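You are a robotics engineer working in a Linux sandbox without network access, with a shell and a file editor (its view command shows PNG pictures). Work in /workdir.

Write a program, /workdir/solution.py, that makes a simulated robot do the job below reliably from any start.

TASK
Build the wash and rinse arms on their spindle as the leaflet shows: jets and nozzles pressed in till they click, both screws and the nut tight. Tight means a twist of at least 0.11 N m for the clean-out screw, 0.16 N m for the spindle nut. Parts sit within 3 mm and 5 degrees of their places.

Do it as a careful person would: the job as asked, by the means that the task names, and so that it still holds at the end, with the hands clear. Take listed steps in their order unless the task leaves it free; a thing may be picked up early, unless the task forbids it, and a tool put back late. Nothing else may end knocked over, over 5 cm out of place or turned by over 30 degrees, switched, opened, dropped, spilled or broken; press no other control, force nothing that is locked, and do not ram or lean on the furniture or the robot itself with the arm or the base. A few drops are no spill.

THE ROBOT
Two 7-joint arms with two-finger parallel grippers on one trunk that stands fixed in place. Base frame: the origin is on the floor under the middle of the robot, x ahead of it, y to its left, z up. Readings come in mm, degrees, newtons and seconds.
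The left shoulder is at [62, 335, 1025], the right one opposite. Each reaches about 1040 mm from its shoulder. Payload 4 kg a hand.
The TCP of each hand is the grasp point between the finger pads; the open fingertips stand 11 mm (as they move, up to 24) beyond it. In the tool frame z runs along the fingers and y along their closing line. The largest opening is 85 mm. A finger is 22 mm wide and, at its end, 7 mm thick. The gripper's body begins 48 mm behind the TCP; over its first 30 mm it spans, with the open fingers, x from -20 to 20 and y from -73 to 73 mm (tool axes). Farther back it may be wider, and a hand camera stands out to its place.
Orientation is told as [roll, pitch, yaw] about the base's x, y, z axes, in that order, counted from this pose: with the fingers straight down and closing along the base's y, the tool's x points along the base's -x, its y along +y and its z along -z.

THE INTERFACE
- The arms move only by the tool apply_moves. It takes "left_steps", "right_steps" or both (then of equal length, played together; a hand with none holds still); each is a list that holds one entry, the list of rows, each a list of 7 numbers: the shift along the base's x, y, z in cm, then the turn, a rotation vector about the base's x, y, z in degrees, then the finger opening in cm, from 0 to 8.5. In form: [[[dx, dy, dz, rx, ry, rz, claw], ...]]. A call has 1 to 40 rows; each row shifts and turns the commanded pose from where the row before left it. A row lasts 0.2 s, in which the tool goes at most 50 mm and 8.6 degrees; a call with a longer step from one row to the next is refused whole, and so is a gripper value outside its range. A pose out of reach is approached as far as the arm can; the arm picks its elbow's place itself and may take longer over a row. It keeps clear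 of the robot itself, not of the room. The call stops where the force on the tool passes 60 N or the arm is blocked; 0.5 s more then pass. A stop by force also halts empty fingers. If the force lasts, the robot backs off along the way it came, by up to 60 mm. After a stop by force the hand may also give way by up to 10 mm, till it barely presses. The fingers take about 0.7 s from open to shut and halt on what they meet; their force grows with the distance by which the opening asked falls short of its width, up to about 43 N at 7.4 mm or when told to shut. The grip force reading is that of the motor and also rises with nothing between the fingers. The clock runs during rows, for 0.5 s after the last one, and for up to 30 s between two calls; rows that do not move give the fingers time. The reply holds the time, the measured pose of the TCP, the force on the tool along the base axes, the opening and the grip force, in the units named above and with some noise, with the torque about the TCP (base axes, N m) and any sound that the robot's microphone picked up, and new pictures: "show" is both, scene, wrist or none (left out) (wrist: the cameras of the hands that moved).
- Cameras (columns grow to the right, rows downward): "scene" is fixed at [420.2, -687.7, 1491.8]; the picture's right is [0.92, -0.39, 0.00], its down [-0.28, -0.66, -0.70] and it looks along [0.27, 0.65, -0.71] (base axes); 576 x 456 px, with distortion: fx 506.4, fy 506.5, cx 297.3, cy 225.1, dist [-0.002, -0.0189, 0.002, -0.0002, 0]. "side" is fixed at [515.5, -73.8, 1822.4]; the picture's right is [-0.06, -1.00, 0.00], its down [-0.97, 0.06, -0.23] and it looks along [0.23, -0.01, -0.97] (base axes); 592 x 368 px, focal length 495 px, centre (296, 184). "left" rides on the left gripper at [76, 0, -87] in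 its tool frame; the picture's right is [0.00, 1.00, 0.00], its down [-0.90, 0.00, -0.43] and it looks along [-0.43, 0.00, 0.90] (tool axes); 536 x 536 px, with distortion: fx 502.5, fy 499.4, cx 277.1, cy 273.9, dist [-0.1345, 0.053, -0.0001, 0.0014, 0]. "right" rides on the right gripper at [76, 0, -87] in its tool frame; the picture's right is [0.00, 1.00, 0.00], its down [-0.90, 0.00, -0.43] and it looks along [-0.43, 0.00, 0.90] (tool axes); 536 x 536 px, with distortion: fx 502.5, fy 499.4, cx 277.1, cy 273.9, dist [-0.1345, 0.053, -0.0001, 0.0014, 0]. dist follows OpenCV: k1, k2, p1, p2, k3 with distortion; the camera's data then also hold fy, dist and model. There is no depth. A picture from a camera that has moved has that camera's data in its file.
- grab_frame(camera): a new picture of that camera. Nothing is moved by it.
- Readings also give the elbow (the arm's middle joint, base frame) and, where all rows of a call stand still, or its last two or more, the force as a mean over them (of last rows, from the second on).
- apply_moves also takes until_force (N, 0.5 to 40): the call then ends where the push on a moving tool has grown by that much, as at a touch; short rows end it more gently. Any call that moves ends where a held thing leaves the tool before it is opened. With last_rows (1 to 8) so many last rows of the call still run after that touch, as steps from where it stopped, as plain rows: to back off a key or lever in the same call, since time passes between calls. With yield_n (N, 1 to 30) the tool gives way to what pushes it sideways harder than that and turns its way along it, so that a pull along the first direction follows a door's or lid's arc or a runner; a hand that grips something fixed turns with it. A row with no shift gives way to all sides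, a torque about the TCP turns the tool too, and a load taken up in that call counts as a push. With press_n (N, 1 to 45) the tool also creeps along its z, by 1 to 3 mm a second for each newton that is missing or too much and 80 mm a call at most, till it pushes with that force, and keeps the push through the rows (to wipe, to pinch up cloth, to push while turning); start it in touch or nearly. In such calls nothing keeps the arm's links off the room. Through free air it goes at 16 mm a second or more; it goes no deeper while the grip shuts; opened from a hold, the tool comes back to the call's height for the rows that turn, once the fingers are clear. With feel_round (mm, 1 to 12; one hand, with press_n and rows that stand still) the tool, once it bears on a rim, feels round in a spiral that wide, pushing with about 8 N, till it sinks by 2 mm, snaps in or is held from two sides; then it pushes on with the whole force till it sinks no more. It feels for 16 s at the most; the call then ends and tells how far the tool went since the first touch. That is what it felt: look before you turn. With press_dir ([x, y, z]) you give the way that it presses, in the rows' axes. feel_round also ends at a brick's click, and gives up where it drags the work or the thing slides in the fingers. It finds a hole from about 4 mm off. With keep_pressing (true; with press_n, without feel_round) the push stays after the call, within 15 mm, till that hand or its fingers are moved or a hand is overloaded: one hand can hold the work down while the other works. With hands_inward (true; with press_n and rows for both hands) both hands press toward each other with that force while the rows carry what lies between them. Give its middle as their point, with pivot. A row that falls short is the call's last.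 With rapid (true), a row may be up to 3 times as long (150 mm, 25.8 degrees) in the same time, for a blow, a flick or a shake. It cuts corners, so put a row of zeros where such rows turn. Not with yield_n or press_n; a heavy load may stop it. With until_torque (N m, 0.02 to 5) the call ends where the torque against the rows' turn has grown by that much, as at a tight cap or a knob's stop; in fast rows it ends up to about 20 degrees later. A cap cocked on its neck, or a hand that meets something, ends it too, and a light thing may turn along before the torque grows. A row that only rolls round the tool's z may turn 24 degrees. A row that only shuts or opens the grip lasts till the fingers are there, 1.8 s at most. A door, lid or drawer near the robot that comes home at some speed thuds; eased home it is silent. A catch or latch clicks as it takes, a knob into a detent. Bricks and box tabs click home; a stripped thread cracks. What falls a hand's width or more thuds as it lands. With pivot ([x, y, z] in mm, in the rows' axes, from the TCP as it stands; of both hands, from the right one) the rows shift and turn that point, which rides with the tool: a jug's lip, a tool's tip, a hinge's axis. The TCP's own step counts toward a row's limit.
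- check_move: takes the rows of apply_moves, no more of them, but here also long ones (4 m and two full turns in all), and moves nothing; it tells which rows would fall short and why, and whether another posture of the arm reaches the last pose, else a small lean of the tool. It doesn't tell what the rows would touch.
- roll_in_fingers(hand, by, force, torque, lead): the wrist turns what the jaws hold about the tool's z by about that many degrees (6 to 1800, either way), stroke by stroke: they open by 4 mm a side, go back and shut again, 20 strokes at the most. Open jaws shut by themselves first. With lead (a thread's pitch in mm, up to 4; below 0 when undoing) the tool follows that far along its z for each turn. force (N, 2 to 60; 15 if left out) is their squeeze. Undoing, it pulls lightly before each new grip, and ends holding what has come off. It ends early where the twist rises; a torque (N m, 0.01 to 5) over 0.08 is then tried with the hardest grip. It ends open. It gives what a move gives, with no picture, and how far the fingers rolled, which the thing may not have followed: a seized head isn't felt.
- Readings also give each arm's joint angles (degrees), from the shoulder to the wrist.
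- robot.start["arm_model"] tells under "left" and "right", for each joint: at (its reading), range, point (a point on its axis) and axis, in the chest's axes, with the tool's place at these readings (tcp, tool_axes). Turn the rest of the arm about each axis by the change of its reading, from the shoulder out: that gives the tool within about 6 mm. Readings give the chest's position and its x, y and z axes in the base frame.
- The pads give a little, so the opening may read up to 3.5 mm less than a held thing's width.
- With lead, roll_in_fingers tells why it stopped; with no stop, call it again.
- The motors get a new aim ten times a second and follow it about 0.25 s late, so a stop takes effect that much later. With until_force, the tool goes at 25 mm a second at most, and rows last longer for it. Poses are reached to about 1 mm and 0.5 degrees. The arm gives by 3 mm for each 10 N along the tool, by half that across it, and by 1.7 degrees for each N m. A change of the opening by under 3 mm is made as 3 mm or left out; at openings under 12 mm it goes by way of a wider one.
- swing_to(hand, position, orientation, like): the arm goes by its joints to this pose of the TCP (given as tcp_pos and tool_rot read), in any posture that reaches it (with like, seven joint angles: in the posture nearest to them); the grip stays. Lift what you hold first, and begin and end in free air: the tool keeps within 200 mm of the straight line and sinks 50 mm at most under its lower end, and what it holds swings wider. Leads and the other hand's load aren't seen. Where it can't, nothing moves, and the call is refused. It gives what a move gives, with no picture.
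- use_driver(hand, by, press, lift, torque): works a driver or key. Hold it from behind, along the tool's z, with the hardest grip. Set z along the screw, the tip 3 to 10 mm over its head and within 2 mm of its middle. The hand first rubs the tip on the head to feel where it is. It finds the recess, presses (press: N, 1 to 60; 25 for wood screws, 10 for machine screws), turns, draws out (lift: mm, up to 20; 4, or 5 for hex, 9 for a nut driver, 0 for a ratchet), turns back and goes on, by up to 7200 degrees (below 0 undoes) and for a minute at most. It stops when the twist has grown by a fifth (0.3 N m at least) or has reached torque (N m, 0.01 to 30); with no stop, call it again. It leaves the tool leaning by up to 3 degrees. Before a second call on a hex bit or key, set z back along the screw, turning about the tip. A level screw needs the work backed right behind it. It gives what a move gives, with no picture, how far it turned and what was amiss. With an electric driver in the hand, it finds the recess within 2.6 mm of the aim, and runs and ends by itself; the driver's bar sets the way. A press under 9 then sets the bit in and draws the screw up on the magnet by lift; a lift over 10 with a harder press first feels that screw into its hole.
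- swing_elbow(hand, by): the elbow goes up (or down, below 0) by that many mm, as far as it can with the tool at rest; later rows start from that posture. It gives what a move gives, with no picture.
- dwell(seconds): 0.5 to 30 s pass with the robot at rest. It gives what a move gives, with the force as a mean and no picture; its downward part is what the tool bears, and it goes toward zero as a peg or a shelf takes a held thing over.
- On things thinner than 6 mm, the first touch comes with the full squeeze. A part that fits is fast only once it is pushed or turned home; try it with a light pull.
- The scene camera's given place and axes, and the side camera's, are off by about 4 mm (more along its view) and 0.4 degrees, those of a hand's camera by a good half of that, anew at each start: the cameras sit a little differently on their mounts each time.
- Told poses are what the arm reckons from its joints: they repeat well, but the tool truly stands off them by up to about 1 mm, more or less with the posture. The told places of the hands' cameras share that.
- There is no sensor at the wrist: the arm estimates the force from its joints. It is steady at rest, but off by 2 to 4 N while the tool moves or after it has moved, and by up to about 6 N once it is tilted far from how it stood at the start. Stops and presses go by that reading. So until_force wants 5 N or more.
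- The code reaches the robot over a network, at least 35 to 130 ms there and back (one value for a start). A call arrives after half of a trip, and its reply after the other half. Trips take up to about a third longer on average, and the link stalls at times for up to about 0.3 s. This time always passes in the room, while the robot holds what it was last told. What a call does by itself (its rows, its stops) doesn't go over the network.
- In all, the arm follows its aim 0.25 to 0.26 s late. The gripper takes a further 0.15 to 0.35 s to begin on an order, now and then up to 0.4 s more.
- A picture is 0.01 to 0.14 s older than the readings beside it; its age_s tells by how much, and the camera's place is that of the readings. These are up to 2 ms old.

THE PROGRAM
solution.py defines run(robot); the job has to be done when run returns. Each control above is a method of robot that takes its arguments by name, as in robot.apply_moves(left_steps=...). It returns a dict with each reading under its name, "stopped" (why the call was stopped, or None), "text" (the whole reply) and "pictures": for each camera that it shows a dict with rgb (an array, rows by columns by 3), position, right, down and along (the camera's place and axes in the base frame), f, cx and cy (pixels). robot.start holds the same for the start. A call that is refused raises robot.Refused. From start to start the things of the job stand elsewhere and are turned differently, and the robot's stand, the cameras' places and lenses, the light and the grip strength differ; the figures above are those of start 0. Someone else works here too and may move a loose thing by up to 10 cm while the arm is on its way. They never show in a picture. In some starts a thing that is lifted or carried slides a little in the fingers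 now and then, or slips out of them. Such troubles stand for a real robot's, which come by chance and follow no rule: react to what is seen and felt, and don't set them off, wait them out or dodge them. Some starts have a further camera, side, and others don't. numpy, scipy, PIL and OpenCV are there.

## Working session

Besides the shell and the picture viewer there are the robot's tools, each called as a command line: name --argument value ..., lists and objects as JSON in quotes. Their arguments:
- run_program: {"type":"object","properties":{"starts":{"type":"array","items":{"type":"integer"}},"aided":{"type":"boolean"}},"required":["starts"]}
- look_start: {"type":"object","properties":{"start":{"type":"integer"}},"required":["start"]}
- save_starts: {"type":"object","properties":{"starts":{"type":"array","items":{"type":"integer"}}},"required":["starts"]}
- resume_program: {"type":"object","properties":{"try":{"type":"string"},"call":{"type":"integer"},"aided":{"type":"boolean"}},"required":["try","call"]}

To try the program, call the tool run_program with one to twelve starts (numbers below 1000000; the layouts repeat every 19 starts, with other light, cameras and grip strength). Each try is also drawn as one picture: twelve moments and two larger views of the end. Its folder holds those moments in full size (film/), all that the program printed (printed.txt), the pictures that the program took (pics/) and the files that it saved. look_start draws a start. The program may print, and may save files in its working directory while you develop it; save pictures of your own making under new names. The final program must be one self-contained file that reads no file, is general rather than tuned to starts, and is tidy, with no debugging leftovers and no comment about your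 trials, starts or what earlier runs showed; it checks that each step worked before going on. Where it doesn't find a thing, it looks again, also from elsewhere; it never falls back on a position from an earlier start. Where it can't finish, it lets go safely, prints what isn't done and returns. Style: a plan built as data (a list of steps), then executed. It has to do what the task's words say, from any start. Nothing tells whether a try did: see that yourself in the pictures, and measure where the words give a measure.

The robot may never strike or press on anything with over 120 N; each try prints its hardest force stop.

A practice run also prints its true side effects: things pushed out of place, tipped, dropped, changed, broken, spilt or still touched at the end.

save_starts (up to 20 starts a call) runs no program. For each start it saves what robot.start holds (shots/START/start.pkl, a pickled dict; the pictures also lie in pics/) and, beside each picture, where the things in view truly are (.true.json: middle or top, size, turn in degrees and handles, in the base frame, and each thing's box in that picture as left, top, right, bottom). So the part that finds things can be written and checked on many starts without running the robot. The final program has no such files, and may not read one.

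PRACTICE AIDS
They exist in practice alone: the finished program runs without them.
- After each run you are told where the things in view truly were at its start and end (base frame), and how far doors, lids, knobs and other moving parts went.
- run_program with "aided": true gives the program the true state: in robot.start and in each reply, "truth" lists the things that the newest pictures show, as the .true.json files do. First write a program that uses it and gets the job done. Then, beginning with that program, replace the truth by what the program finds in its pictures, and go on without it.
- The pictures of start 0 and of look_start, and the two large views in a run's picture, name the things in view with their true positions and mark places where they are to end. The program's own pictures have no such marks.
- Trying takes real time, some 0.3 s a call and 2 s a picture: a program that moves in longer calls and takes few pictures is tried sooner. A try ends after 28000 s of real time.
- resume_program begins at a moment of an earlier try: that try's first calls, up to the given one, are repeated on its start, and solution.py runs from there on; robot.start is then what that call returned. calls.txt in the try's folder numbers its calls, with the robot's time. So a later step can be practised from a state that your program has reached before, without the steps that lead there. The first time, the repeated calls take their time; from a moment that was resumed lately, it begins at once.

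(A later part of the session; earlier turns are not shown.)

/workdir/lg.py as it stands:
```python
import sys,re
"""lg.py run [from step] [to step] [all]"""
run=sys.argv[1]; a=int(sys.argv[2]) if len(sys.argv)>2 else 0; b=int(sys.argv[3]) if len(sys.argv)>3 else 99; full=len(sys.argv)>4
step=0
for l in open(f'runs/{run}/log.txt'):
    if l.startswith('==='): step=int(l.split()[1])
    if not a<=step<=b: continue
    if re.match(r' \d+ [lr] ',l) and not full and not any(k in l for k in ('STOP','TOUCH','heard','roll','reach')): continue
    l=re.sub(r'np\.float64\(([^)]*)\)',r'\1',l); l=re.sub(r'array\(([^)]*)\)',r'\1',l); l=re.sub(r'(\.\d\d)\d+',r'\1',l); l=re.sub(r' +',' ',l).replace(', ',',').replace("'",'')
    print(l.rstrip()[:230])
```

```bash
cd /workdir && python lg.py 024_start102 28 37 all | cut -c1-200 | sed -n 1,140p
```

```text
=== 28 set a rinse nozzle into the rinse arm call 343 t=692.2
 344 l 8 [590.0,245.0,1049.9] [0.0,34.7,-179.9] F[-1.3,1.9,1.7] Tz-0.2 w85.1 t695.4/957
 345 r 9 [624.1,-75.6,938.8] [0.2,10.3,-158.0] F[-1.5,-0.9,-2.3] Tz0.11 w0.0 t697.9/959
 346 r 11 {until_force: 9} [623.5,-75.3,885.1] [-0.1,10.0,-158.0] F[-0.7,-1.7,1.0] Tz0.1 w0.0 t700.7/961
 347 r 19 {until_force: 14} [658.3,6.8,884.6] [-0.1,10.0,-158.1] F[-1.4,-2.2,0.0] Tz0.06 w0.0 t706.0/979
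 348 r 5 [655.6,3.6,945.7] [-0.1,10.1,-158.1] F[0.2,-2.8,0.6] Tz-0.18 w0.0 t707.6/980
 349 r 6 [666.7,-92.3,1035.6] [0.1,35.0,-158.2] F[-2.1,-2.8,-0.7] Tz0.06 w85.1 t709.6/982
plate [725.7 -65.1 786. ] -81.3 0.39
arm wash arm 207.5 0.39 expected 207.5
 TRUE wash arm [725.0,-69.0,811.0] -153.0 0 [795.0,828.0]
 TRUE spindle stand [724.0,-69.0,820.0] -81.0 0 [740.0,900.0]
arm rinse arm -61.5 0.52 expected -62.0
 TRUE rinse arm [725.0,-69.0,863.0] 118.0 0 [851.0,875.0]
 TRUE spindle stand [724.0,-69.0,820.0] -81.0 0 [740.0,900.0]
 351 r 7 [599.6,-345.2,1029.3] [-0.3,35.3,179.7] F[-1.0,-1.4,0.2] Tz-0.02 w85.1 t713.2/988
 352 l 10 [681.0,10.2,943.4] [-0.1,34.9,118.5] F[-1.4,0.8,0.4] Tz-0.1 w41.9 t716.0/990
bar [725.6 -68.3 875. ] -61.8 0.4
 354 l 1 [682.2,10.0,918.8] [0.3,35.3,118.2] F[-1.6,0.1,1.0] Tz-0.07 w41.9 t717.0/992
bar [725.4 -68. 875. ] -61.8 0.4
 356 l 7 {until_force: 8} [682.4,11.1,885.6] [-0.1,34.9,118.0] F[0.7,1.1,0.5] Tz-0.39 w41.9 t719.4/995
 357 l 1 [682.4,11.1,885.8] [-0.2,34.9,118.0] F[0.8,1.2,0.6] Tz-0.37 w18.0 t720.8/999
 358 r 1 [600.0,-344.8,1029.4] [-0.2,35.2,179.8] F[0.1,-2.5,0.8] Tz0.14 w85.1 t721.6/1001
find rinse nozzle [([663.1,-412.3],0,0.64),([662.0,-262.0],0,0.6),([662.4,-362.1],0,0.59),([662.1,-312.1],0,0.56)]
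 360 r 8 [664.9,-411.8,823.1] [-0.2,19.9,-179.9] F[-1.3,-2.5,0.7] Tz0.18 w23.9 t724.2/1013
near [ 661.18 -412.46 768. ] 0.0 0.5 1.0
 TRUE rinse nozzle [660.0,-265.0,758.0] -90.0 0 [748.0,768.0]
 362 r 2 [661.9,-411.7,798.3] [-0.3,19.9,-179.9] F[-0.9,-2.5,2.2] Tz0.12 w23.9 t725.4/1018
 363 r 4 {until_force: 9} [661.5,-412.9,784.5] [0.3,19.7,-179.8] F[-0.4,-1.5,-0.3] Tz0.1 w23.9 t726.9/1022
 364 r 1 [661.9,-413.0,784.4] [0.3,19.7,-179.8] F[-0.3,-1.8,-0.6] Tz0.1 w14.0 t728.1/1026
 365 r 6 [662.3,-412.5,829.2] [-0.2,20.1,180.0] F[0.4,-1.5,-0.5] Tz-0.1 w14.0 t730.1/1032
held rinse nozzle shift [-0.4 -0. 0. ] 0.49 [ 661.3 -412.4 812.8]
 TRUE rinse nozzle [660.0,-265.0,758.0] -90.0 0 [748.0,768.0]
 367 r 14 [712.0,-131.9,938.1] [0.1,20.2,-162.8] F[-1.0,-1.5,-0.4] Tz0.13 w14.0 t733.7/1045
held rinse nozzle shift [-0.18 -0.11 0. ] 0.52 [ 710.9 -132.4 921.7]
 TRUE rinse nozzle [660.0,-265.0,758.0] -90.0 0 [748.0,768.0]
hole [725.1 -65.9 875. ] -62.2 0.37 [ 752.49 -117.46 872. ] [ 0.3 -0.3 0. ] 0.42
 TRUE rinse arm [725.0,-69.0,863.0] 118.0 0 [851.0,875.0]
 369 r 3 [753.6,-117.7,930.3] [0.2,20.1,-162.8] F[-2.1,-3.8,-0.6] Tz0.12 w14.0 t735.4/1051
 370 r 4 [753.5,-117.1,911.7] [0.2,20.1,-162.8] F[-1.2,-0.8,0.0] Tz0.11 w14.0 t737.0/1056
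miss [-0.08 -0.14 23.3 ]
 371 r 5 [753.6,-116.9,906.3] [0.2,20.3,-162.9] F[-2.0,-2.0,4.8] Tz-0.01 w14.0 t738.6/1061
entered 0.8 [ 0.1 0.1 17.9] [-2. -2. 4.8]
 TRUE rinse nozzle [660.0,-265.0,758.0] -90.0 0 [748.0,768.0]
 TRUE rinse arm [725.0,-69.0,863.0] 118.0 0 [851.0,875.0]
=== 29 press the rinse nozzle till it clicks call 372 t=738.6
 373 r 1 [753.5,-117.2,905.3] [0.0,20.5,-162.9] F[-2.5,-0.9,7.6] Tz0.08 w14.0 t739.6/1065
 374 r 1 [753.2,-117.6,904.6] [-0.1,20.8,-162.9] F[-1.8,0.4,11.2] Tz0.11 w14.0 t740.4/1068
 375 r 1 [753.1,-117.7,904.0] [-0.1,21.0,-162.9] F[-2.3,0.5,14.8] Tz0.14 w14.0 t741.2/1071
 376 r 1 [752.9,-117.7,902.7] [-0.2,21.2,-162.9] F[-3.3,0.9,17.8] Tz0.04 w14.0 t742.1/1074
 377 r 1 [752.9,-117.7,902.1] [-0.2,21.3,-162.8] F[-4.6,0.5,21.2] Tz-0.02 w14.0 t742.9/1077
 378 r 1 [752.8,-117.6,899.7] [-0.2,21.7,-162.8] F[-2.0,1.2,23.3] Tz-0.02 w14.0 t743.7/1079
 379 r 1 [752.8,-117.5,896.8] [-0.3,21.7,-162.8] F[-1.2,1.8,23.2] Tz0.05 w14.0 t744.5/1082
 380 r 1 [752.9,-117.5,896.6] [-0.4,21.7,-162.8] F[-3.5,0.6,28.0] Tz0.12 w14.0 t745.4/1085
 381 r 1 [752.8,-117.6,896.5] [-0.5,21.9,-162.8] F[-4.1,0.8,31.7] Tz0.13 w14.0 t746.2/1089
pressed False [-4.1 0.8 31.7] [-0.8 0.6 -3.9]
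 382 r 4 [753.6,-117.0,897.1] [0.1,20.4,-162.8] F[-2.0,-2.2,4.6] Tz0.13 w14.0 t747.6/1095
 TRUE rinse nozzle [660.0,-265.0,758.0] -90.0 0 [748.0,768.0]
 TRUE rinse arm [725.0,-69.0,863.0] 118.0 2 [848.0,878.0]
held rinse nozzle shift [0.09 0.07 0. ] 0.53 [ 752.6 -117.4 880.7]
 TRUE rinse nozzle [660.0,-265.0,758.0] -90.0 0 [748.0,768.0]
 385 r 1 [754.4,-118.2,897.4] [0.1,20.5,-162.9] F[-1.9,-3.2,4.8] Tz0.05 w24.5 t749.2/1103
 386 r 3 [753.3,-117.4,916.1] [0.1,20.2,-162.8] F[-0.4,-2.7,0.3] Tz-0.06 w24.5 t750.4/1108
 387 r 2 [760.0,-116.7,924.3] [-0.2,9.8,-162.8] F[-0.4,-1.7,-0.9] Tz-0.03 w0.0 t751.5/1112
 388 r 9 [759.5,-116.2,913.1] [-0.1,10.0,-162.9] F[-1.4,-2.9,7.8] Tz0.12 w0.0 t753.9/1120
 389 r 1 [759.4,-116.4,912.9] [-0.2,10.2,-162.9] F[-1.4,-2.1,11.9] Tz0.1 w0.0 t754.7/1123
 390 r 1 [758.8,-117.3,912.3] [-0.2,10.6,-162.9] F[1.7,-2.2,15.2] Tz0.1 w0.0 t755.6/1126
 391 r 1 [759.1,-117.3,911.9] [-0.2,10.5,-162.8] F[-1.1,-3.3,19.6] Tz0.16 w0.0 t756.4/1129
 392 r 1 [759.2,-117.3,911.7] [-0.3,10.8,-162.9] F[0.2,-2.7,22.2] Tz0.12 w0.0 t757.2/1131
 393 r 1 [759.3,-117.1,911.0] [-0.2,11.0,-163.0] F[0.1,-2.5,26.1] Tz0.07 w0.0 t758.0/1134
 394 r 1 [757.3,-118.0,907.9] [-0.3,10.9,-163.0] F[-2.9,-2.4,26.5] Tz-0.07 w0.0 t758.9/1137 heard: snap
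pressed True [-2.9 -2.4 26.5] [-1.6 -1.3 -2. ]
 395 r 4 [759.1,-116.9,909.1] [-0.1,9.7,-162.9] F[-2.5,-3.1,1.3] Tz0.05 w0.0 t760.3/1143
 396 r 3 [759.4,-116.1,933.3] [-0.2,9.8,-162.8] F[-2.1,-1.4,0.1] Tz0.06 w0.0 t761.5/1148
 TRUE rinse nozzle [660.0,-265.0,758.0] -90.0 0 [748.0,768.0]
 TRUE rinse arm [725.0,-69.0,863.0] 118.0 1 [849.0,877.0]
CLICKED True
=== 30 set a rinse nozzle into the rinse arm call 397 t=761.5
 398 r 10 [599.7,-344.5,1029.4] [0.2,34.9,-179.7] F[-0.9,-2.4,0.3] Tz0.01 w85.1 t764.8/1164
find rinse nozzle [([662.1,-262.1],0,0.59),([662.5,-362.2],0,0.58),([662.1,-312.3],0,0.56)]
 400 r 8 [664.6,-261.3,823.2] [0.1,20.2,-179.9] F[-2.4,-1.8,-0.4] Tz0.03 w23.6 t767.4/1176
near [ 660.56 -262.13 768. ] 0.0 0.48 1.0
 TRUE rinse nozzle [660.0,-265.0,758.0] -90.0 0 [748.0,768.0]
 402 r 2 [661.3,-261.6,798.9] [0.1,20.2,-179.9] F[-1.3,-1.4,-0.1] Tz0.1 w23.6 t768.6/1182
 403 r 4 {until_force: 9} [661.1,-262.3,784.4] [0.1,20.2,-179.9] F[-1.7,-2.1,0.0] Tz0.02 w23.6 t770.0/1187
 404 r 1 [661.2,-261.7,784.5] [-0.2,19.7,180.0] F[-1.7,-1.4,-0.2] Tz-0.03 w14.0 t771.5/1192
 405 r 6 [661.3,-261.4,829.7] [-0.2,19.8,180.0] F[-1.3,-2.0,2.0] Tz-0.06 w14.0 t773.3/1199
held rinse nozzle shift [-0.1 -0.24 0. ] 0.49 [ 660.6 -261.6 813.2]
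 TRUE rinse nozzle [660.0,-265.0,804.0] -90.0 0 [794.0,814.0]
 407 r 10 [737.0,-177.3,939.5] [0.3,20.0,-166.6] F[-2.3,-2.7,-0.9] Tz0.05 w14.0 t776.1/1211
held rinse nozzle shift [-0.21 0.15 0. ] 0.5 [ 736.2 -177.7 923. ]
 TRUE rinse nozzle [736.0,-181.0,913.0] -76.0 0 [903.0,923.0]
hole [725.4 -66.3 875. ] -62.1 0.45 [ 778.12 -165.38 872. ] [ 0.2 -0.1 0. ] 0.42
 TRUE rinse arm [725.0,-69.0,863.0] 118.0 0 [850.0,876.0]
 409 r 3 [779.0,-165.2,929.4] [0.4,19.9,-166.6] F[-1.6,-2.6,0.3] Tz0.12 w14.0 t777.7/1219
 410 r 4 [779.2,-165.5,911.7] [0.0,20.1,-166.7] F[-1.6,-1.6,2.1] Tz0.22 w14.0 t779.1/1226
 411 r 1 [779.0,-165.1,911.4] [-0.1,20.1,-166.7] F[-1.6,-1.4,2.0] Tz0.22 w14.0 t780.0/1229
miss [9.00e-02 2.00e-02 2.29e+01]
 412 r 5 [778.7,-165.1,905.7] [0.0,20.3,-166.7] F[-3.9,-2.1,5.0] Tz0.16 w14.0 t781.6/1235
entered 0.9 [-0.2 0. 17.2] [-3.9 -2.1 5. ]
 TRUE rinse nozzle [778.0,-168.0,879.0] -76.0 3 [869.0,890.0]
 TRUE rinse arm [725.0,-69.0,863.0] 118.0 1 [849.0,877.0]
=== 31 press the rinse nozzle till it clicks call 413 t=781.6
 414 r 1 [778.1,-165.6,904.0] [-0.2,20.6,-166.7] F[-3.3,0.2,7.3] Tz0.05 w14.0 t782.8/1239
 415 r 1 [778.4,-165.6,902.3] [-0.3,20.3,-167.1] F[-3.5,1.3,8.8] Tz-0.13 w14.0 t783.6/1242
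 416 r 1 [778.1,-165.4,901.5] [-0.4,20.6,-167.1] F[-4.8,0.6,12.8] Tz-0.02 w14.0 t784.4/1245
 417 r 1 [778.1,-165.4,901.1] [-0.4,20.8,-167.1] F[-4.9,1.3,16.2] Tz-0.01 w14.0 t785.2/1249
 418 r 1 [778.2,-165.7,900.6] [-0.5,21.0,-167.1] F[-4.9,1.3,19.6] Tz-0.05 w14.0 t786.1/1252
 419 r 1 [778.0,-165.7,899.7] [-0.5,21.4,-167.1] F[-2.4,1.8,23.0] Tz-0.11 w14.0 t786.9/1255
 420 r 1 [778.5,-165.6,894.1] [-0.6,21.3,-167.1] F[-1.9,2.2,22.0] Tz0.14 w14.0 t787.7/1258
 421 r 1 [778.3,-165.7,893.9] [-0.8,21.4,-167.2] F[-1.4,2.7,26.0] Tz0.09 w14.0 t788.5/1262
 422 r 1 [778.4,-165.6,893.8] [-0.9,21.6,-167.1] F[-2.2,2.2,30.3] Tz0.16 w14.0 t789.3/1265
pressed False [-2.2 2.2 30.3] [-0.6 0.7 -6.7]
 423 r 4 [778.8,-165.3,894.7] [-0.3,20.1,-167.1] F[-1.8,-2.0,6.1] Tz0.2 w14.0 t790.8/1271
 TRUE rinse nozzle [778.0,-168.0,874.0] -76.0 5 [863.0,885.0]
 TRUE rinse arm [724.0,-69.0,863.0] 118.0 2 [846.0,880.0]
held rinse nozzle shift [-1.13 0.01 0. ] 0.48 [ 776.9 -165.7 878.2]
 TRUE rinse nozzle [778.0,-168.0,874.0] -76.0 5 [863.0,885.0]
 426 r 2 [779.2,-165.2,894.7] [-0.3,20.0,-167.0] F[-3.6,-2.0,6.4] Tz0.21 w14.0 t792.1/1276
 427 r 1 [779.3,-165.1,894.2] [-0.5,20.0,-167.1] F[-4.9,0.0,9.5] Tz0.16 w14.0 t792.9/1279
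 428 r 1 [779.3,-165.1,894.2] [-0.5,20.3,-167.1] F[-5.0,0.8,13.9] Tz0.15 w14.0 t793.9/1283
 429 r 1 [779.3,-165.1,894.0] [-0.6,20.5,-167.0] F[-4.9,1.7,18.1] Tz0.14 w14.0 t794.8/1286
 430 r 1 [779.3,-165.1,893.9] [-0.7,20.8,-167.0] F[-5.0,2.2,22.7] Tz0.2 w14.0 t795.6/1289
 431 r 1 [779.3,-165.1,893.7] [-0.8,21.0,-167.0] F[-5.8,2.5,26.9] Tz0.19 w14.0 t796.4/1293
 432 r 1 [779.4,-165.1,893.6] [-0.9,21.3,-167.1] F[-6.0,2.5,30.4] Tz0.22 w14.0 t797.4/1296
pressed False [-6. 2.5 30.4] [-0.8 1. -6.9]
 433 r 4 [779.4,-165.0,894.6] [-0.3,20.0,-167.1] F[-3.7,-1.4,6.8] Tz0.16 w14.0 t798.8/1302
 TRUE rinse nozzle [778.0,-168.0,874.0] -76.0 6 [863.0,885.0]
 TRUE rinse arm [724.0,-69.0,863.0] 118.0 2 [846.0,880.0]
held rinse nozzle shift [0.32 0.03 0. ] 0.51 [ 777.8 -165.3 878.1]
 TRUE rinse nozzle [778.0,-168.0,874.0] -76.0 6 [863.0,885.0]
 436 r 1 [779.5,-166.3,896.2] [-0.2,20.1,-167.2] F[0.0,-2.2,3.8] Tz0.05 w23.9 t800.8/1311
 437 r 3 [779.7,-165.9,913.5] [-0.2,20.0,-167.1] F[0.4,-1.7,-0.7] Tz-0.08 w24.5 t802.0/1315
 438 r 2 [783.8,-164.9,923.8] [0.2,14.9,-167.0] F[-0.5,-0.6,-0.2] Tz-0.02 w0.0 t803.5/1321
 439 r 9 [783.6,-165.5,912.8] [0.2,15.1,-167.0] F[-2.2,-2.1,8.3] Tz-0.08 w0.0 t806.0/1330
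 440 r 1 [783.2,-166.0,911.8] [0.2,15.5,-167.2] F[-0.2,-1.9,9.7] Tz-0.06 w0.0 t806.8/1333
 441 r 1 [782.3,-166.2,910.7] [0.3,15.7,-167.2] F[2.7,-1.6,13.5] Tz-0.03 w0.0 t807.7/1337
 442 r 1 [782.8,-165.8,910.4] [0.3,15.8,-167.1] F[1.1,-2.9,17.7] Tz0.04 w0.0 t808.5/1340
 443 r 1 [782.8,-165.7,910.3] [0.3,16.1,-167.2] F[1.4,-3.2,21.5] Tz0.02 w0.0 t809.4/1343
 444 r 1 [782.6,-165.7,910.0] [0.3,16.3,-167.2] F[1.3,-2.6,25.7] Tz0.0 w0.0 t810.2/1346
 445 r 1 [781.4,-165.9,909.3] [0.3,16.4,-167.2] F[2.8,-3.1,28.1] Tz-0.03 w0.0 t811.0/1349
```

```bash
cd /workdir && python lg.py 024_start102 31 37 all | cut -c1-170 | grep -v 'TRUE rinse nozzle .660' | sed -n 44,190p | awk '{print}' | sed 's/ t[0-9.]*\/[0-9]*//; s/Tz[-0-9.]*//'
```

```text
 TRUE rinse nozzle [777.0,-169.0,872.0] -77.0 1 [862.0,882.0]
 TRUE rinse arm [725.0,-69.0,863.0] 118.0 1 [849.0,878.0]
CLICKED True
=== 32 let go of the rinse arm call 449 t=814.5
 450 r 9 [599.8,-344.5,1029.6] [0.1,35.0,-179.7] F[-2.5,-1.9,0.4]  w84.8
 451 l 1 [683.1,11.2,885.8] [0.2,34.8,118.1] F[-0.2,1.3,-0.5]  w28.4
 452 l 4 [682.9,10.9,946.3] [0.1,34.9,118.2] F[-0.8,0.7,-0.9]  w28.4
 453 l 11 [589.7,245.3,1049.9] [0.4,35.2,-179.7] F[-1.1,1.8,0.6]  w85.1
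=== 33 set a rinse nozzle into the rinse arm call 453 t=823.5
 454 r 10 [649.8,-1.8,938.1] [0.1,9.9,-158.3] F[-1.1,-1.4,-0.6]  w0.0
 455 r 11 {until_force: 9} [650.6,-1.6,884.7] [0.1,9.9,-158.3] F[-0.7,-0.7,0.6]  w0.0
 456 r 15 {until_force: 14} [705.8,28.7,885.0] [0.1,10.0,-157.9] F[-2.4,-1.7,-1.2]  w0.0
 457 r 6 [700.9,28.1,945.6] [0.1,10.0,-157.9] F[-1.2,-2.1,-0.3]  w0.0
 458 r 6 [666.7,-91.9,1034.8] [-0.2,35.2,-158.4] F[-2.1,-1.2,0.7]  w85.1
plate [726. -64.8 786. ] -81.2 0.37
arm wash arm 207.2 0.37 expected 207.5
 TRUE wash arm [725.0,-69.0,811.0] -153.0 0 [795.0,828.0]
 TRUE spindle stand [724.0,-69.0,820.0] -81.0 0 [740.0,900.0]
arm rinse arm -93.4 0.46 expected -93.1
 TRUE rinse arm [725.0,-69.0,863.0] 87.0 2 [847.0,880.0]
 TRUE spindle stand [724.0,-69.0,820.0] -81.0 0 [740.0,900.0]
 460 r 5 [752.2,-164.6,938.9] [-0.2,10.0,-157.9] F[0.4,-2.3,1.1]  w0.0
 461 r 11 {until_force: 9} [752.7,-165.5,884.4] [-0.2,10.0,-157.9] F[1.3,-1.2,-1.4]  w0.0
 462 r 40 {until_force: 14} [650.8,0.0,884.6] [0.0,10.2,-158.3] F[-1.0,-1.0,0.4]  w0.0
 463 r 5 {until_force: 14} [658.1,7.3,884.3] [0.0,10.2,-158.3] F[-1.9,-3.0,-0.1]  w0.0
 464 r 5 [654.9,3.7,946.0] [0.0,10.3,-158.3] F[-3.2,-2.2,-1.0]  w0.0
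 465 r 6 [666.9,-91.5,1035.5] [-0.1,34.9,-158.2] F[-0.9,-1.0,-0.9]  w85.1
plate [726. -65. 786.] -81.3 0.39
arm wash arm 207.1 0.39 expected 207.2
 TRUE wash arm [725.0,-69.0,811.0] -153.0 0 [795.0,828.0]
 TRUE spindle stand [724.0,-69.0,820.0] -81.0 0 [740.0,900.0]
arm rinse arm -241.4 0.42 expected -242.0
 TRUE rinse arm [724.0,-69.0,864.0] -62.0 2 [846.0,881.0]
 TRUE spindle stand [724.0,-69.0,820.0] -81.0 0 [740.0,900.0]
 467 r 7 [600.3,-345.7,1029.4] [-0.2,34.7,179.7] F[-0.7,-2.1,1.1]  w85.1
 468 l 10 [681.0,10.7,943.5] [-0.2,34.8,118.5] F[-1.4,0.4,-1.5]  w41.9
bar [724.8 -68.6 875. ] -242.1 0.34
 470 l 1 [682.2,11.3,918.5] [-0.2,34.8,118.0] F[-0.8,0.5,-1.7]  w41.9
bar [724.5 -67.7 875. ] -242.0 0.35
 472 l 7 {until_force: 8} [682.1,11.5,886.0] [-0.2,34.8,118.0] F[-0.8,1.4,0.0]  w41.9
 473 l 1 [682.2,11.4,885.7] [-0.2,34.8,118.0] F[-0.7,1.5,0.2]  w18.0
 474 r 1 [600.2,-345.0,1029.4] [0.1,35.1,-180.0] F[-0.5,-3.5,-0.5]  w85.1
find rinse nozzle [([662.7,-361.9],0,0.57),([662.6,-312.1],0,0.55)]
 476 r 7 [664.4,-361.8,823.5] [-0.2,20.0,-180.0] F[0.4,-2.1,0.3]  w24.5
near [ 661.14 -362.42 768. ] 0.0 0.48 1.0
 TRUE rinse nozzle [672.0,30.0,870.0] 103.0 2 [860.0,880.0]
 478 r 2 [661.9,-362.2,798.6] [-0.2,20.0,179.9] F[-2.6,-1.1,-0.9]  w24.5
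 479 r 4 {until_force: 9} [661.9,-362.5,784.2] [-0.2,19.9,-180.0] F[-2.0,-0.9,0.6]  w24.5
 480 r 1 [661.9,-362.2,785.2] [0.3,19.7,-179.8] F[-1.6,-0.3,-0.8]  w14.0
 481 r 6 [661.0,-363.0,830.5] [-0.2,19.9,179.9] F[-1.2,-2.4,0.1]  w14.0
held rinse nozzle shift [0.24 0.06 0. ] 0.49 [ 660.5 -362.9 813.3]
 TRUE rinse nozzle [672.0,30.0,870.0] 103.0 2 [860.0,880.0]
 483 r 13 [712.0,-131.8,938.5] [0.1,20.1,-162.8] F[-0.2,-1.5,1.7]  w14.0
held rinse nozzle shift [-0.74 -0.51 0. ] 0.51 [ 711.1 -132.6 921.3]
 TRUE rinse nozzle [672.0,30.0,870.0] 103.0 2 [860.0,880.0]
hole [724.9 -65.8 875. ] -242.2 0.33 [ 752.37 -117.11 872. ] [ 0.3 -0.1 0. ] 0.42
 TRUE rinse arm [724.0,-69.0,864.0] -62.0 2 [847.0,880.0]
 485 r 3 [753.2,-115.7,930.3] [0.2,20.0,-162.8] F[-2.5,-3.0,0.8]  w14.0
 486 r 4 [753.5,-116.2,911.9] [0.2,20.1,-162.4] F[-0.7,-1.1,0.2]  w14.0
miss [ 0.19 0.09 22.7 ]
 487 r 5 [754.0,-115.9,908.8] [0.1,20.5,-162.3] F[-0.7,-2.4,6.5]  w14.0
entered 2.5 [ 0.8 0.5 19.6] [-0.7 -2.4 6.5]
 TRUE rinse nozzle [672.0,30.0,872.0] 103.0 1 [862.0,882.0]
 TRUE rinse arm [725.0,-69.0,863.0] -62.0 1 [849.0,877.0]
=== 34 press the rinse nozzle till it clicks call 488 t=889.2
 489 r 1 [753.4,-116.8,907.7] [0.2,20.9,-162.3] F[1.2,-2.3,10.1]  w14.0
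 490 r 1 [753.3,-117.0,907.5] [0.0,21.1,-162.2] F[0.3,-1.1,13.4]  w14.0
 491 r 1 [753.2,-117.2,907.2] [0.0,21.4,-162.3] F[0.1,-0.1,17.9]  w14.0
 492 r 1 [753.3,-117.1,906.8] [-0.2,21.5,-162.4] F[-1.3,-0.3,21.4]  w14.0
 493 r 1 [749.2,-118.5,899.5] [-0.1,20.9,-162.2] F[-8.9,-0.5,17.5]  w13.7
 494 r 1 [749.8,-118.5,897.3] [-0.1,20.5,-162.3] F[-12.2,-3.9,20.1]  w13.7
 495 r 1 [750.3,-118.3,897.1] [-0.2,20.5,-162.2] F[-14.9,-4.4,25.4]  w13.7
 496 r 1 [750.7,-118.1,896.9] [-0.3,20.7,-162.3] F[-15.7,-5.3,30.1]  w13.7
pressed False [-15.7 -5.3 30.1] [-2.9 -0.7 -4.3]
 497 r 3 [750.8,-117.6,897.8] [0.2,19.9,-162.3] F[-9.1,-4.7,7.2]  w13.7
 TRUE rinse nozzle [671.0,29.0,875.0] 104.0 1 [865.0,885.0]
 TRUE rinse arm [725.0,-69.0,863.0] -61.0 1 [849.0,876.0]
held rinse nozzle shift [-2.03 -0.04 0. ] 0.32 [ 747.9 -119.1 880.6]
 TRUE rinse nozzle [671.0,29.0,875.0] 104.0 1 [865.0,885.0]
 500 r 2 [751.0,-117.5,897.8] [0.2,19.8,-162.3] F[-10.9,-5.3,7.7]  w13.7
 501 r 1 [752.0,-117.3,897.8] [0.0,19.8,-162.3] F[-13.9,-6.0,11.6]  w13.7
 502 r 1 [753.1,-117.1,897.6] [-0.1,20.0,-162.3] F[-15.5,-5.2,16.4]  w13.7
 503 r 1 [753.1,-117.1,897.5] [-0.1,20.5,-162.3] F[-11.9,-3.8,19.5]  w13.7
 504 r 1 [753.2,-117.2,897.3] [-0.2,20.8,-162.3] F[-12.7,-3.7,24.9]  w13.7
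 505 r 1 [753.1,-117.1,897.0] [-0.3,21.0,-162.4] F[-12.3,-3.9,28.1]  w13.7
 506 r 1 [753.0,-117.2,896.7] [-0.4,21.2,-162.5] F[-12.4,-3.5,32.3]  w13.7
pressed False [-12.4 -3.5 32.3] [-2.4 -0.4 -4.6]
 507 r 4 [752.9,-117.0,897.6] [0.2,20.1,-162.3] F[-6.0,-4.1,7.5]  w13.7
 TRUE rinse nozzle [670.0,29.0,875.0] 104.0 1 [865.0,885.0]
 TRUE rinse arm [725.0,-69.0,863.0] -61.0 1 [849.0,876.0]
held rinse nozzle shift [-0.33 -0.83 0. ] 0.34 [ 750. -119.4 880.4]
 TRUE rinse nozzle [670.0,29.0,875.0] 104.0 1 [865.0,885.0]
 510 r 1 [753.0,-117.0,897.7] [0.3,20.0,-162.3] F[-7.2,-5.0,7.4]  w13.7
 511 r 1 [752.0,-117.3,898.7] [0.2,20.1,-162.3] F[-0.2,-1.1,0.7]  w24.5
 512 r 3 [754.6,-116.0,914.5] [0.2,20.1,-162.3] F[-0.8,-1.6,-1.8]  w24.5
 513 r 2 [759.7,-115.9,924.6] [-0.1,10.0,-162.5] F[-0.9,-1.4,-0.1]  w0.0
 514 r 9 [760.4,-116.2,915.4] [0.0,10.5,-162.5] F[0.7,-1.2,8.8]  w0.0
 515 r 1 [759.5,-116.5,914.9] [0.0,10.9,-162.7] F[3.3,-1.6,12.5]  w0.0
 516 r 1 [759.8,-116.1,914.2] [0.0,11.1,-162.7] F[3.2,-1.6,16.8]  w0.0
 517 r 1 [759.6,-116.2,913.8] [-0.1,11.3,-162.7] F[3.8,0.0,20.4]  w0.0
 518 r 1 [755.3,-118.0,896.2] [0.0,10.2,-162.5] F[-1.2,-2.9,4.6]  w0.0
 519 r 1 [756.3,-117.2,896.1] [0.1,10.2,-162.5] F[-4.5,-4.9,9.8]  w0.0 heard: thud
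 520 r 1 [756.8,-117.1,895.6] [0.1,10.1,-162.5] F[-8.1,-5.9,14.5]  w0.0
 521 r 1 [757.1,-117.0,895.4] [0.1,10.1,-162.5] F[-10.1,-6.4,19.5]  w0.0
 522 r 1 [757.2,-117.0,895.2] [0.0,10.3,-162.5] F[-10.3,-6.1,22.2]  w0.0
 523 r 1 [757.4,-117.0,895.0] [0.0,10.5,-162.4] F[-10.5,-7.0,26.8]  w0.0
 524 r 1 [757.2,-117.2,894.7] [0.0,11.0,-162.5] F[-7.5,-5.6,29.7]  w0.0
pressed False [-7.5 -5.6 29.7] [ -1.5 -1.1 -15.3]
 525 r 4 [759.3,-116.7,896.7] [0.1,9.9,-162.5] F[-3.6,-2.6,1.8]  w0.0
 526 r 3 [759.8,-115.9,919.9] [0.0,10.0,-162.5] F[-1.5,-1.5,0.0]  w0.0
 TRUE rinse nozzle [672.0,30.0,873.0] 103.0 1 [863.0,883.0]
 TRUE rinse arm [725.0,-69.0,863.0] -62.0 1 [850.0,876.0]
CLICKED False
TROUBLE the rinse nozzle does not click
 528 r 1 [759.3,-116.4,924.3] [0.0,10.1,-162.5] F[-1.8,-2.0,0.5]  w0.0
 529 r 9 [759.0,-116.3,907.2] [0.1,10.0,-162.5] F[-2.5,-1.0,-0.2]  w0.0
 530 r 1 [758.4,-116.1,903.2] [0.1,10.1,-162.5] F[-1.4,-0.5,-0.2]  w0.0
 531 r 1 [758.6,-115.6,898.7] [0.0,10.0,-162.5] F[-2.1,-2.2,0.4]  w0.0
 532 r 1 [758.2,-116.8,897.6] [0.0,10.1,-162.4] F[-2.9,-1.6,4.0]  w0.0
 533 r 1 [758.4,-116.8,897.1] [0.0,10.3,-162.5] F[-2.8,-2.7,7.2]  w0.0
 534 r 1 [758.6,-116.8,896.6] [0.1,10.3,-162.5] F[-4.2,-3.3,10.8]  w0.0
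 535 r 1 [758.6,-117.0,896.2] [0.2,10.5,-162.5] F[-4.4,-4.1,14.9]  w0.0
 536 r 1 [758.3,-117.3,895.9] [0.2,10.9,-162.6] F[-1.1,-3.8,18.6]  w0.0
 537 r 1 [758.3,-117.3,895.4] [0.2,11.0,-162.6] F[-2.6,-4.9,21.8]  w0.0
 538 r 1 [758.1,-117.3,894.9] [0.2,11.0,-162.5] F[-3.9,-5.2,26.4]  w0.0
 539 r 1 [758.1,-117.2,894.6] [0.2,11.2,-162.6] F[-3.7,-5.8,29.7]  w0.0
pressed False [-3.7 -5.8 29.7] [ -0.5 -1.1 -15.4]
 540 r 4 [759.6,-116.5,896.9] [0.1,10.0,-162.5] F[-2.3,-3.3,2.1]  w0.0
 541 r 3 [759.4,-116.4,920.6] [0.0,10.1,-162.5] F[-3.6,-3.3,-0.8]  w0.0
 TRUE rinse nozzle [672.0,30.0,873.0] 103.0 1 [863.0,883.0]
 TRUE rinse arm [725.0,-69.0,863.0] -62.0 1 [850.0,877.0]
CLICKED False
TROUBLE the rinse nozzle does not click
 543 r 1 [758.7,-115.2,923.2] [0.0,10.1,-162.5] F[-3.3,-1.9,0.6]  w0.0
 544 r 8 [759.4,-115.6,907.2] [0.1,10.0,-162.5] F[-0.3,-2.4,0.4]  w0.0
 545 r 1 [758.8,-117.4,903.9] [0.0,10.1,-162.5] F[0.7,-1.5,1.3]  w0.0
 546 r 1 [759.2,-115.4,899.4] [0.0,10.1,-162.5] F[-0.3,-1.9,2.4]  w0.0
 547 r 1 [757.7,-116.7,897.6] [0.0,10.2,-162.4] F[-0.1,-1.4,4.8]  w0.0
 548 r 1 [759.4,-116.6,896.9] [0.0,10.1,-162.5] F[-4.6,-3.0,7.9]  w0.0
 549 r 1 [759.0,-117.0,896.6] [0.1,10.5,-162.6] F[-1.1,-2.5,11.9]  w0.0
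 550 r 1 [758.8,-116.9,896.1] [0.2,10.7,-162.6] F[-1.3,-3.2,16.2]  w0.0
 551 r 1 [758.7,-117.0,895.6] [0.3,10.9,-162.6] F[-1.3,-4.2,19.4]  w0.0
 552 r 1 [758.7,-117.2,895.0] [0.3,11.1,-162.6] F[-0.8,-4.5,23.3]  w0.0
 553 r 1 [758.7,-117.2,894.7] [0.3,11.2,-162.6] F[-2.1,-5.1,27.7]  w0.0
 554 r 1 [758.5,-117.2,894.5] [0.2,11.5,-162.7] F[-0.7,-4.4,30.0]  w0.0
pressed False [-0.7 -4.4 30. ] [ 0. -1.1 -15.5]
 555 r 4 [758.9,-117.1,896.2] [0.1,10.0,-162.5] F[-3.2,-3.9,1.2]  w0.0
```

```bash
cd /workdir && for s in 100 101 102 103 104 105 106 107; do echo "== $s"; python lg.py 024_start$s 28 36 | grep -E '^(entered|pressed|CLICKED|TROUBLE|miss)' | sed 's/^pressed/p/; s/^entered/E/' | tr '\n' ' ' | sed 's/miss/\n miss/g'; echo; done | cut -c1-330
```

```text
== 100

 miss [ 0.18 0.08 23.1 ] E 0.8 [ 0.3 -0.4 17.9] [ 0.3 -2.4 4.2] p True [-1.4 -1. 23.1] [-0. -0.3 -5. ] CLICKED True 
 miss [ 0.2 0.04 23.9 ] E 0.7 [ 0.5 0. 17. ] [ 1.6 -0.3 4.3] p True [ 0.2 2.1 16.9] [-0.5 0.3 -4.5] CLICKED True 
 miss [ 0.04 -0.07 23.3 ] E 1.5 [ 0.1 -0.2 18.6] [ 0.8 -3.1 5.3] p True [ 0.8 2.6 21.6] [-0.4 0. -2.6] CLICKED True 
 miss [ 1.02 -0.62 22.8 ] E 2.2 [ 1. -0.1 18.5] [ 0.1 -2.1 6.2] p True [ 0.1 2.3 21.5] [-0.1 0.1 -5.6] CLICKED True 
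== 101

 miss [-0.46 0.42 22.8 ] E 0.3 [-0.1 0. 17.4] [ 0.4 -0.6 5. ] p True [ 0.1 1.7 18. ] [-0.7 0.4 -2.1] CLICKED True 
 miss [-3.20e-01 -2.00e-02 2.30e+01] E 0.7 [ 0.5 0.1 17. ] [0.8 0.2 5. ] p False [-1.1 2.1 31.9] [-0.2 0.6 -6.8] p True [ 0.5 -1. 22.8] [-0.4 -0.8 -5.3] CLICKED True 
 miss [ 0.21 -0.06 23.1 ] E 1.7 [ 0.4 -0.1 18.8] [ 1.4 -0.4 7.4] p False [ 0.8 1.5 31. ] [ 0.2 0.4 -4.7] p True [ 1. -2.3 29.5] [-1. -1.2 -2.2] CLICKED True 
 miss [ 0.03 -0.07 22.7 ] E 1.6 [ 0.4 0.1 17.9] [0.6 0.7 5.8] p True [-1.5 1.9 14.9] [-0.4 0.6 -4.6] CLICKED True 
== 102

 miss [-0.08 -0.14 23.3 ] E 0.8 [ 0.1 0.1 17.9] [-2. -2. 4.8] p False [-4.1 0.8 31.7] [-0.8 0.6 -3.9] p True [-2.9 -2.4 26.5] [-1.6 -1.3 -2. ] CLICKED True 
 miss [9.00e-02 2.00e-02 2.29e+01] E 0.9 [-0.2 0. 17.2] [-3.9 -2.1 5. ] p False [-2.2 2.2 30.3] [-0.6 0.7 -6.7] p False [-6. 2.5 30.4] [-0.8 1. -6.9] p True [-3.5 -3.6 29.9] [-0.3 -0.7 -4.6] CLICKED True 
 miss [ 0.19 0.09 22.7 ] E 2.5 [ 0.8 0.5 19.6] [-0.7 -2.4 6.5] p False [-15.7 -5.3 30.1] [-2.9 -0.7 -4.3] p False [-12.4 -3.5 32.3] [-2.4 -0.4 -4.6] p False [-7.5 -5.6 29.7] [ -1.5 -1.1 -15.3] CLICKED False TROUBLE the rinse nozzle does not click p False [-3.7 -5.8 29.7] [ -0.5 -1.1 -15.4] CLICKED False TROUBLE the rinse nozzle 
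== 103

 miss [-0.31 -0.55 23.1 ] E 1.2 [ 0.5 -0.4 18.3] [-3.2 -2.9 4.4] p False [-1.4 -2.8 33. ] [-0.1 -0.2 -4.2] p True [ 1.7 -1.7 26.6] [ 0.1 -1.3 -2.3] CLICKED True 
 miss [ 0.76 -0.68 23. ] E 0.8 [ 0.7 -0.2 17.1] [-3.2 0. 4.4] p False [-4.4 2.1 31.5] [-0.5 0.7 -6.8] p False [-6.8 3. 31.8] [-1.2 0.7 -6.9] p True [-0.1 -4.1 24.9] [ 0.4 -0.7 -4.5] CLICKED True 
 miss [ 0.00e+00 -2.00e-02 2.31e+01] E 1.8 [ 0.7 -0.2 18.9] [-3.8 -1.5 6.6] p True [-1. 0.1 21.4] [-0.4 -0. -3.6] CLICKED True 
 miss [ 0.41 0.17 23.21] E 1.7 [ 1.1 0.2 18. ] [-1.6 -1.2 5.3] p False [-1.8 2.2 30.4] [ 0.1 0.4 -7.2] p True [ 0.8 -3. 25.4] [-0.8 -1. -4. ] CLICKED True 
== 104

 miss [ 0.57 -0.44 22.8 ] E 0.4 [ 0.2 0.1 17.5] [-0.9 -0.3 6.5] p True [-1.2 2.2 20.3] [-0.6 0.3 -2.7] CLICKED True 
 miss [-0.21 -0.06 23.2 ] E 0.5 [-0.4 0. 16.8] [-1. 0. 6.6] p True [-2. 3.6 25.7] [-0.4 0.7 -5.7] CLICKED True 
 miss [-0.05 -0.26 22.8 ] E 2.2 [ 0.3 -0. 19.3] [-0.1 1.1 6.6] p False [ 1.2 1.5 30.4] [-0.2 0.2 -4.2] CLICKED False TROUBLE the rinse nozzle does not click p True [ 2.1 -1.7 32. ] [-0.8 -0.9 -3.2] CLICKED True 
 miss [-1.70e-01 1.00e-02 2.32e+01] E -1.2 [ 0.4 0.2 15.1] [0.1 0.1 5.2] p False [-0.8 5.4 29.9] [-0.2 1.1 -7.3] CLICKED False TROUBLE the rinse nozzle does not click CLICKED False TROUBLE the rinse nozzle does not click CLICKED False TROUBLE the rinse nozzle does not click 
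== 105

== 106

== 107
```

```bash
cd /workdir && python lg.py 024_start104 33 37 all | cut -c1-170 | grep -v 'TRUE rinse nozzle .660' | sed 's/ t[0-9.]*\/[0-9]*//; s/Tz[-0-9.]*//' | awk '/^hole/{p=1} p' | sed -n 1,110p
```

```text
hole [769. -76.2 875. ] -244.2 0.33 [ 794.39 -127.81 872. ] [0.1 0.6 0. ] 0.41
 TRUE rinse arm [769.0,-76.0,864.0] 116.0 2 [847.0,880.0]
 493 r 3 [794.8,-127.4,929.6] [-0.1,20.1,-164.0] F[0.5,-0.4,1.3]  w14.0
 494 r 4 [794.9,-128.2,912.2] [-0.1,20.1,-164.1] F[0.9,0.0,2.2]  w14.0
 495 r 1 [794.9,-127.9,910.9] [-0.1,20.0,-164.0] F[0.6,0.9,2.3]  w14.0
miss [-0.05 -0.26 22.8 ]
 496 r 5 [795.2,-127.6,907.4] [0.2,20.0,-164.4] F[-0.1,1.1,6.6]  w14.0
entered 2.2 [ 0.3 -0. 19.3] [-0.1 1.1 6.6]
 TRUE rinse nozzle [719.0,25.0,872.0] 101.0 1 [862.0,882.0]
 TRUE rinse arm [769.0,-76.0,863.0] 116.0 1 [849.0,878.0]
=== 34 press the rinse nozzle till it clicks call 497 t=910.2
 498 r 1 [795.4,-127.8,906.1] [0.1,20.3,-164.4] F[0.8,1.8,8.7]  w14.0
 499 r 1 [795.2,-127.8,905.4] [0.1,20.4,-164.4] F[-1.0,1.6,12.0]  w14.0
 500 r 1 [795.1,-128.0,905.0] [0.1,20.6,-164.4] F[-1.0,1.7,14.2]  w14.0
 501 r 1 [794.9,-128.4,904.3] [0.0,21.1,-164.4] F[-1.1,1.7,18.2]  w14.0
 502 r 1 [794.8,-128.3,903.9] [0.1,21.3,-164.4] F[-1.4,0.7,21.4]  w14.0
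 503 r 1 [794.6,-128.4,902.6] [0.0,21.5,-164.4] F[-0.9,1.7,23.5]  w14.0
 504 r 1 [795.4,-128.1,900.7] [0.0,21.7,-164.4] F[0.0,1.7,25.4]  w14.0
 505 r 1 [795.0,-128.2,897.2] [0.0,21.9,-164.4] F[1.7,2.1,25.2]  w14.0
 506 r 1 [794.7,-128.5,896.1] [-0.3,22.0,-164.4] F[0.2,1.5,28.3]  w14.0
 507 r 1 [794.6,-128.6,895.9] [-0.3,22.3,-164.5] F[1.2,1.5,30.4]  w14.0
pressed False [ 1.2 1.5 30.4] [-0.2 0.2 -4.2]
 508 r 4 [795.4,-127.8,896.8] [0.2,20.2,-164.4] F[1.0,-0.9,5.3]  w14.0
 TRUE rinse nozzle [720.0,24.0,875.0] 101.0 1 [865.0,885.0]
 TRUE rinse arm [769.0,-76.0,863.0] 116.0 1 [850.0,876.0]
held rinse nozzle shift [-0.34 0.03 0. ] 0.47 [ 794.6 -128.1 880.7]
 TRUE rinse nozzle [720.0,24.0,875.0] 101.0 1 [865.0,885.0]
 511 r 1 [795.4,-127.5,898.1] [0.4,20.4,-164.3] F[1.3,0.8,3.2]  w24.4
 512 r 3 [794.5,-127.9,913.7] [0.3,20.2,-164.3] F[-0.3,0.5,0.8]  w24.4
 513 r 2 [799.2,-126.8,924.4] [-0.2,14.7,-164.0] F[1.8,-0.1,-0.3]  w0.0
 514 r 8 [800.0,-127.3,914.3] [-0.2,15.2,-164.0] F[0.6,0.4,5.8]  w0.0
 515 r 1 [799.2,-127.8,913.8] [-0.1,15.6,-164.0] F[3.3,0.5,8.8]  w0.0
 516 r 1 [799.5,-127.9,913.4] [-0.1,15.6,-163.9] F[1.2,-0.5,12.4]  w0.0
 517 r 1 [799.4,-128.3,913.1] [0.0,15.9,-164.0] F[2.8,-0.5,16.4]  w0.0
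 518 r 1 [799.4,-128.3,912.8] [0.0,16.1,-164.0] F[2.4,-1.2,19.1]  w0.0
 519 r 1 [799.2,-128.0,912.4] [0.2,16.4,-164.1] F[4.1,-2.3,22.1]  w0.0
 520 r 1 [799.1,-127.9,911.9] [0.2,16.7,-164.1] F[3.9,-1.5,25.4]  w0.0
 521 r 1 [799.2,-127.9,911.3] [0.1,17.0,-164.1] F[4.1,-1.1,27.9]  w0.0
 522 r 1 [799.4,-127.8,911.0] [0.1,17.1,-164.2] F[4.1,-0.8,31.0]  w0.0
 523 r 1 [799.4,-127.8,911.5] [0.2,17.4,-164.2] F[-0.3,1.7,3.3]  w0.0 STOP hand): the arm was blocked; the commanded pose is
 524 r 3 [799.5,-127.7,934.5] [0.2,17.4,-164.2] F[0.7,1.0,0.2]  w0.0
 TRUE rinse nozzle [720.0,24.0,878.0] 101.0 2 [868.0,888.0]
 TRUE rinse arm [769.0,-76.0,863.0] 116.0 2 [847.0,879.0]
CLICKED False
TROUBLE the rinse nozzle does not click
 526 r 2 [800.1,-127.2,923.1] [0.0,15.2,-164.2] F[0.9,-0.4,1.6]  w0.0
 527 r 8 [800.3,-127.6,911.2] [0.0,15.2,-164.2] F[0.9,0.2,6.0]  w0.0
 528 r 1 [799.6,-127.6,910.9] [0.1,15.8,-164.3] F[4.2,0.9,9.1]  w0.0
 529 r 1 [799.6,-127.6,910.8] [0.1,16.0,-164.2] F[3.0,0.5,12.4]  w0.0
 530 r 1 [799.4,-127.7,910.8] [0.1,16.3,-164.3] F[4.4,1.2,15.4]  w0.0
 531 r 1 [799.3,-127.7,910.7] [0.2,16.6,-164.2] F[3.9,0.3,18.7]  w0.0
 532 r 1 [799.5,-127.6,910.6] [0.2,16.7,-164.1] F[2.2,-0.2,23.1]  w0.0
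 533 r 1 [799.1,-127.7,910.6] [0.2,17.2,-164.3] F[4.8,0.7,26.0]  w0.0
 534 r 1 [799.1,-127.6,910.4] [0.3,17.4,-164.2] F[4.0,-0.1,30.2]  w0.0
 535 r 1 [797.2,-128.7,907.3] [0.1,17.2,-164.4] F[2.1,-1.7,32.0]  w0.0 heard: snap
pressed True [ 2.1 -1.7 32. ] [-0.8 -0.9 -3.2]
 536 r 4 [798.8,-128.5,907.8] [0.1,15.1,-164.3] F[-0.9,-1.0,5.0]  w0.0
 537 r 3 [799.1,-127.3,929.6] [0.0,15.1,-164.2] F[1.1,0.3,1.2]  w0.0
 TRUE rinse nozzle [720.0,24.0,879.0] 101.0 3 [868.0,889.0]
 TRUE rinse arm [769.0,-76.0,863.0] 116.0 2 [847.0,880.0]
CLICKED True
=== 35 set a rinse nozzle into the rinse arm call 538 t=944.8
 539 r 10 [600.6,-345.6,1030.6] [0.0,35.1,-179.8] F[1.1,0.8,1.8]  w85.2
find rinse nozzle [([660.5,-314.1],0,0.55)]
 541 r 7 [663.1,-313.6,824.1] [0.1,19.7,179.8] F[0.4,-0.5,1.3]  w24.4
near [ 658.65 -314.63 768. ] 0.0 0.48 1.0
 TRUE rinse nozzle [720.0,24.0,878.0] 101.0 3 [868.0,889.0]
 543 r 2 [659.6,-315.2,799.3] [0.1,19.7,179.8] F[0.5,0.5,1.2]  w24.4
 544 r 4 {until_force: 9} [658.8,-315.0,784.5] [-0.3,19.9,-179.8] F[0.7,-0.4,1.3]  w24.4
 545 r 1 [658.8,-314.9,784.5] [-0.3,19.9,-179.8] F[0.7,-0.4,1.4]  w14.0
 546 r 6 [659.7,-314.1,829.4] [0.2,19.8,-180.0] F[-0.1,0.2,-0.1]  w14.0
held rinse nozzle shift [ 0.5 -0. 0. ] 0.47 [ 660. -314.2 812.9]
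 TRUE rinse nozzle [720.0,24.0,878.0] 101.0 3 [868.0,889.0]
 548 r 11 [778.1,-186.2,939.1] [0.0,20.1,-168.0] F[0.1,0.4,2.5]  w14.0
held rinse nozzle shift [0.08 0.39 0. ] 0.51 [ 778.5 -185.7 922.6]
 TRUE rinse nozzle [720.0,24.0,878.0] 101.0 2 [868.0,889.0]
hole [768.9 -75.9 875. ] -243.8 0.41 [ 818.57 -176.73 872. ] [ 0.3 -0.3 0. ] 0.41
 TRUE rinse arm [769.0,-76.0,863.0] 116.0 2 [847.0,880.0]
 550 r 3 [818.5,-177.2,930.0] [0.0,20.1,-168.0] F[0.3,0.3,2.3]  w14.0
 551 r 4 [817.9,-177.3,911.3] [0.0,20.1,-168.0] F[0.9,0.7,2.2]  w14.0
 552 r 1 [818.0,-177.2,911.7] [0.0,20.1,-168.0] F[0.9,0.7,2.0]  w14.0
miss [-1.70e-01 1.00e-02 2.32e+01]
 553 r 5 [818.5,-177.0,903.6] [0.0,20.2,-168.0] F[0.1,0.1,5.2]  w14.0
entered -1.2 [ 0.4 0.2 15.1] [0.1 0.1 5.2]
 TRUE rinse nozzle [720.0,24.0,879.0] 101.0 3 [869.0,889.0]
 TRUE rinse arm [769.0,-76.0,863.0] 116.0 2 [847.0,880.0]
=== 36 press the rinse nozzle till it clicks call 554 t=963.3
 555 r 1 [818.4,-177.0,902.4] [-0.2,20.4,-168.0] F[0.3,2.3,8.3]  w14.0
 556 r 1 [818.3,-177.2,901.9] [-0.3,20.6,-168.0] F[-0.5,3.4,11.0]  w14.0
 557 r 1 [818.3,-177.2,901.5] [-0.3,20.9,-168.0] F[-0.5,3.7,14.0]  w14.0
 558 r 1 [818.3,-177.1,901.2] [-0.4,21.1,-168.0] F[-0.9,4.3,17.2]  w14.0
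 559 r 1 [818.0,-177.2,900.8] [-0.4,21.5,-168.0] F[0.5,4.3,19.4]  w14.0
 560 r 1 [818.2,-177.2,899.6] [-0.4,21.5,-167.9] F[-1.5,4.3,22.9]  w14.0
 561 r 1 [818.0,-177.2,899.5] [-0.4,21.8,-168.0] F[-1.6,4.1,25.6]  w14.0
 562 r 1 [818.1,-177.0,898.4] [-0.5,22.1,-168.0] F[-1.1,5.1,28.4]  w14.0
 563 r 1 [817.8,-177.3,893.3] [-0.7,22.2,-168.0] F[1.8,6.4,26.4]  w14.0
 564 r 1 [817.9,-177.3,893.2] [-0.7,22.2,-168.0] F[-0.8,5.4,29.9]  w14.0
pressed False [-0.8 5.4 29.9] [-0.2 1.1 -7.3]
 565 r 5 [818.6,-177.1,893.7] [-0.1,20.2,-168.1] F[1.2,0.6,3.4]  w14.0
 TRUE rinse nozzle [720.0,24.0,879.0] 101.0 3 [869.0,889.0]
 TRUE rinse arm [769.0,-76.0,863.0] 116.0 2 [846.0,880.0]
held rinse nozzle shift [-0.57 -0.04 0. ] 0.5 [ 818.5 -176.7 877.2]
 TRUE rinse nozzle [720.0,24.0,879.0] 101.0 3 [869.0,889.0]
 568 r 1 [818.4,-177.6,894.5] [-0.1,20.2,-168.1] F[1.3,-0.4,4.1]  w24.4
 569 r 3 [817.9,-177.1,915.0] [-0.1,20.2,-168.0] F[1.0,0.7,1.0]  w24.4
 570 r 1 [821.3,-177.0,923.8] [0.2,19.7,-167.9] F[0.6,0.4,1.7]  w0.0
 571 r 9 [821.3,-177.1,909.9] [0.2,19.9,-167.9] F[0.9,0.7,4.9]  w0.0
 572 r 1 [821.3,-177.1,909.4] [0.1,20.1,-167.9] F[0.8,0.8,7.8]  w0.0
 573 r 1 [821.3,-176.9,909.2] [0.2,20.4,-167.9] F[0.5,0.1,10.7]  w0.0
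 574 r 1 [820.9,-177.1,909.1] [0.2,20.8,-168.0] F[2.6,0.8,14.0]  w0.0
```

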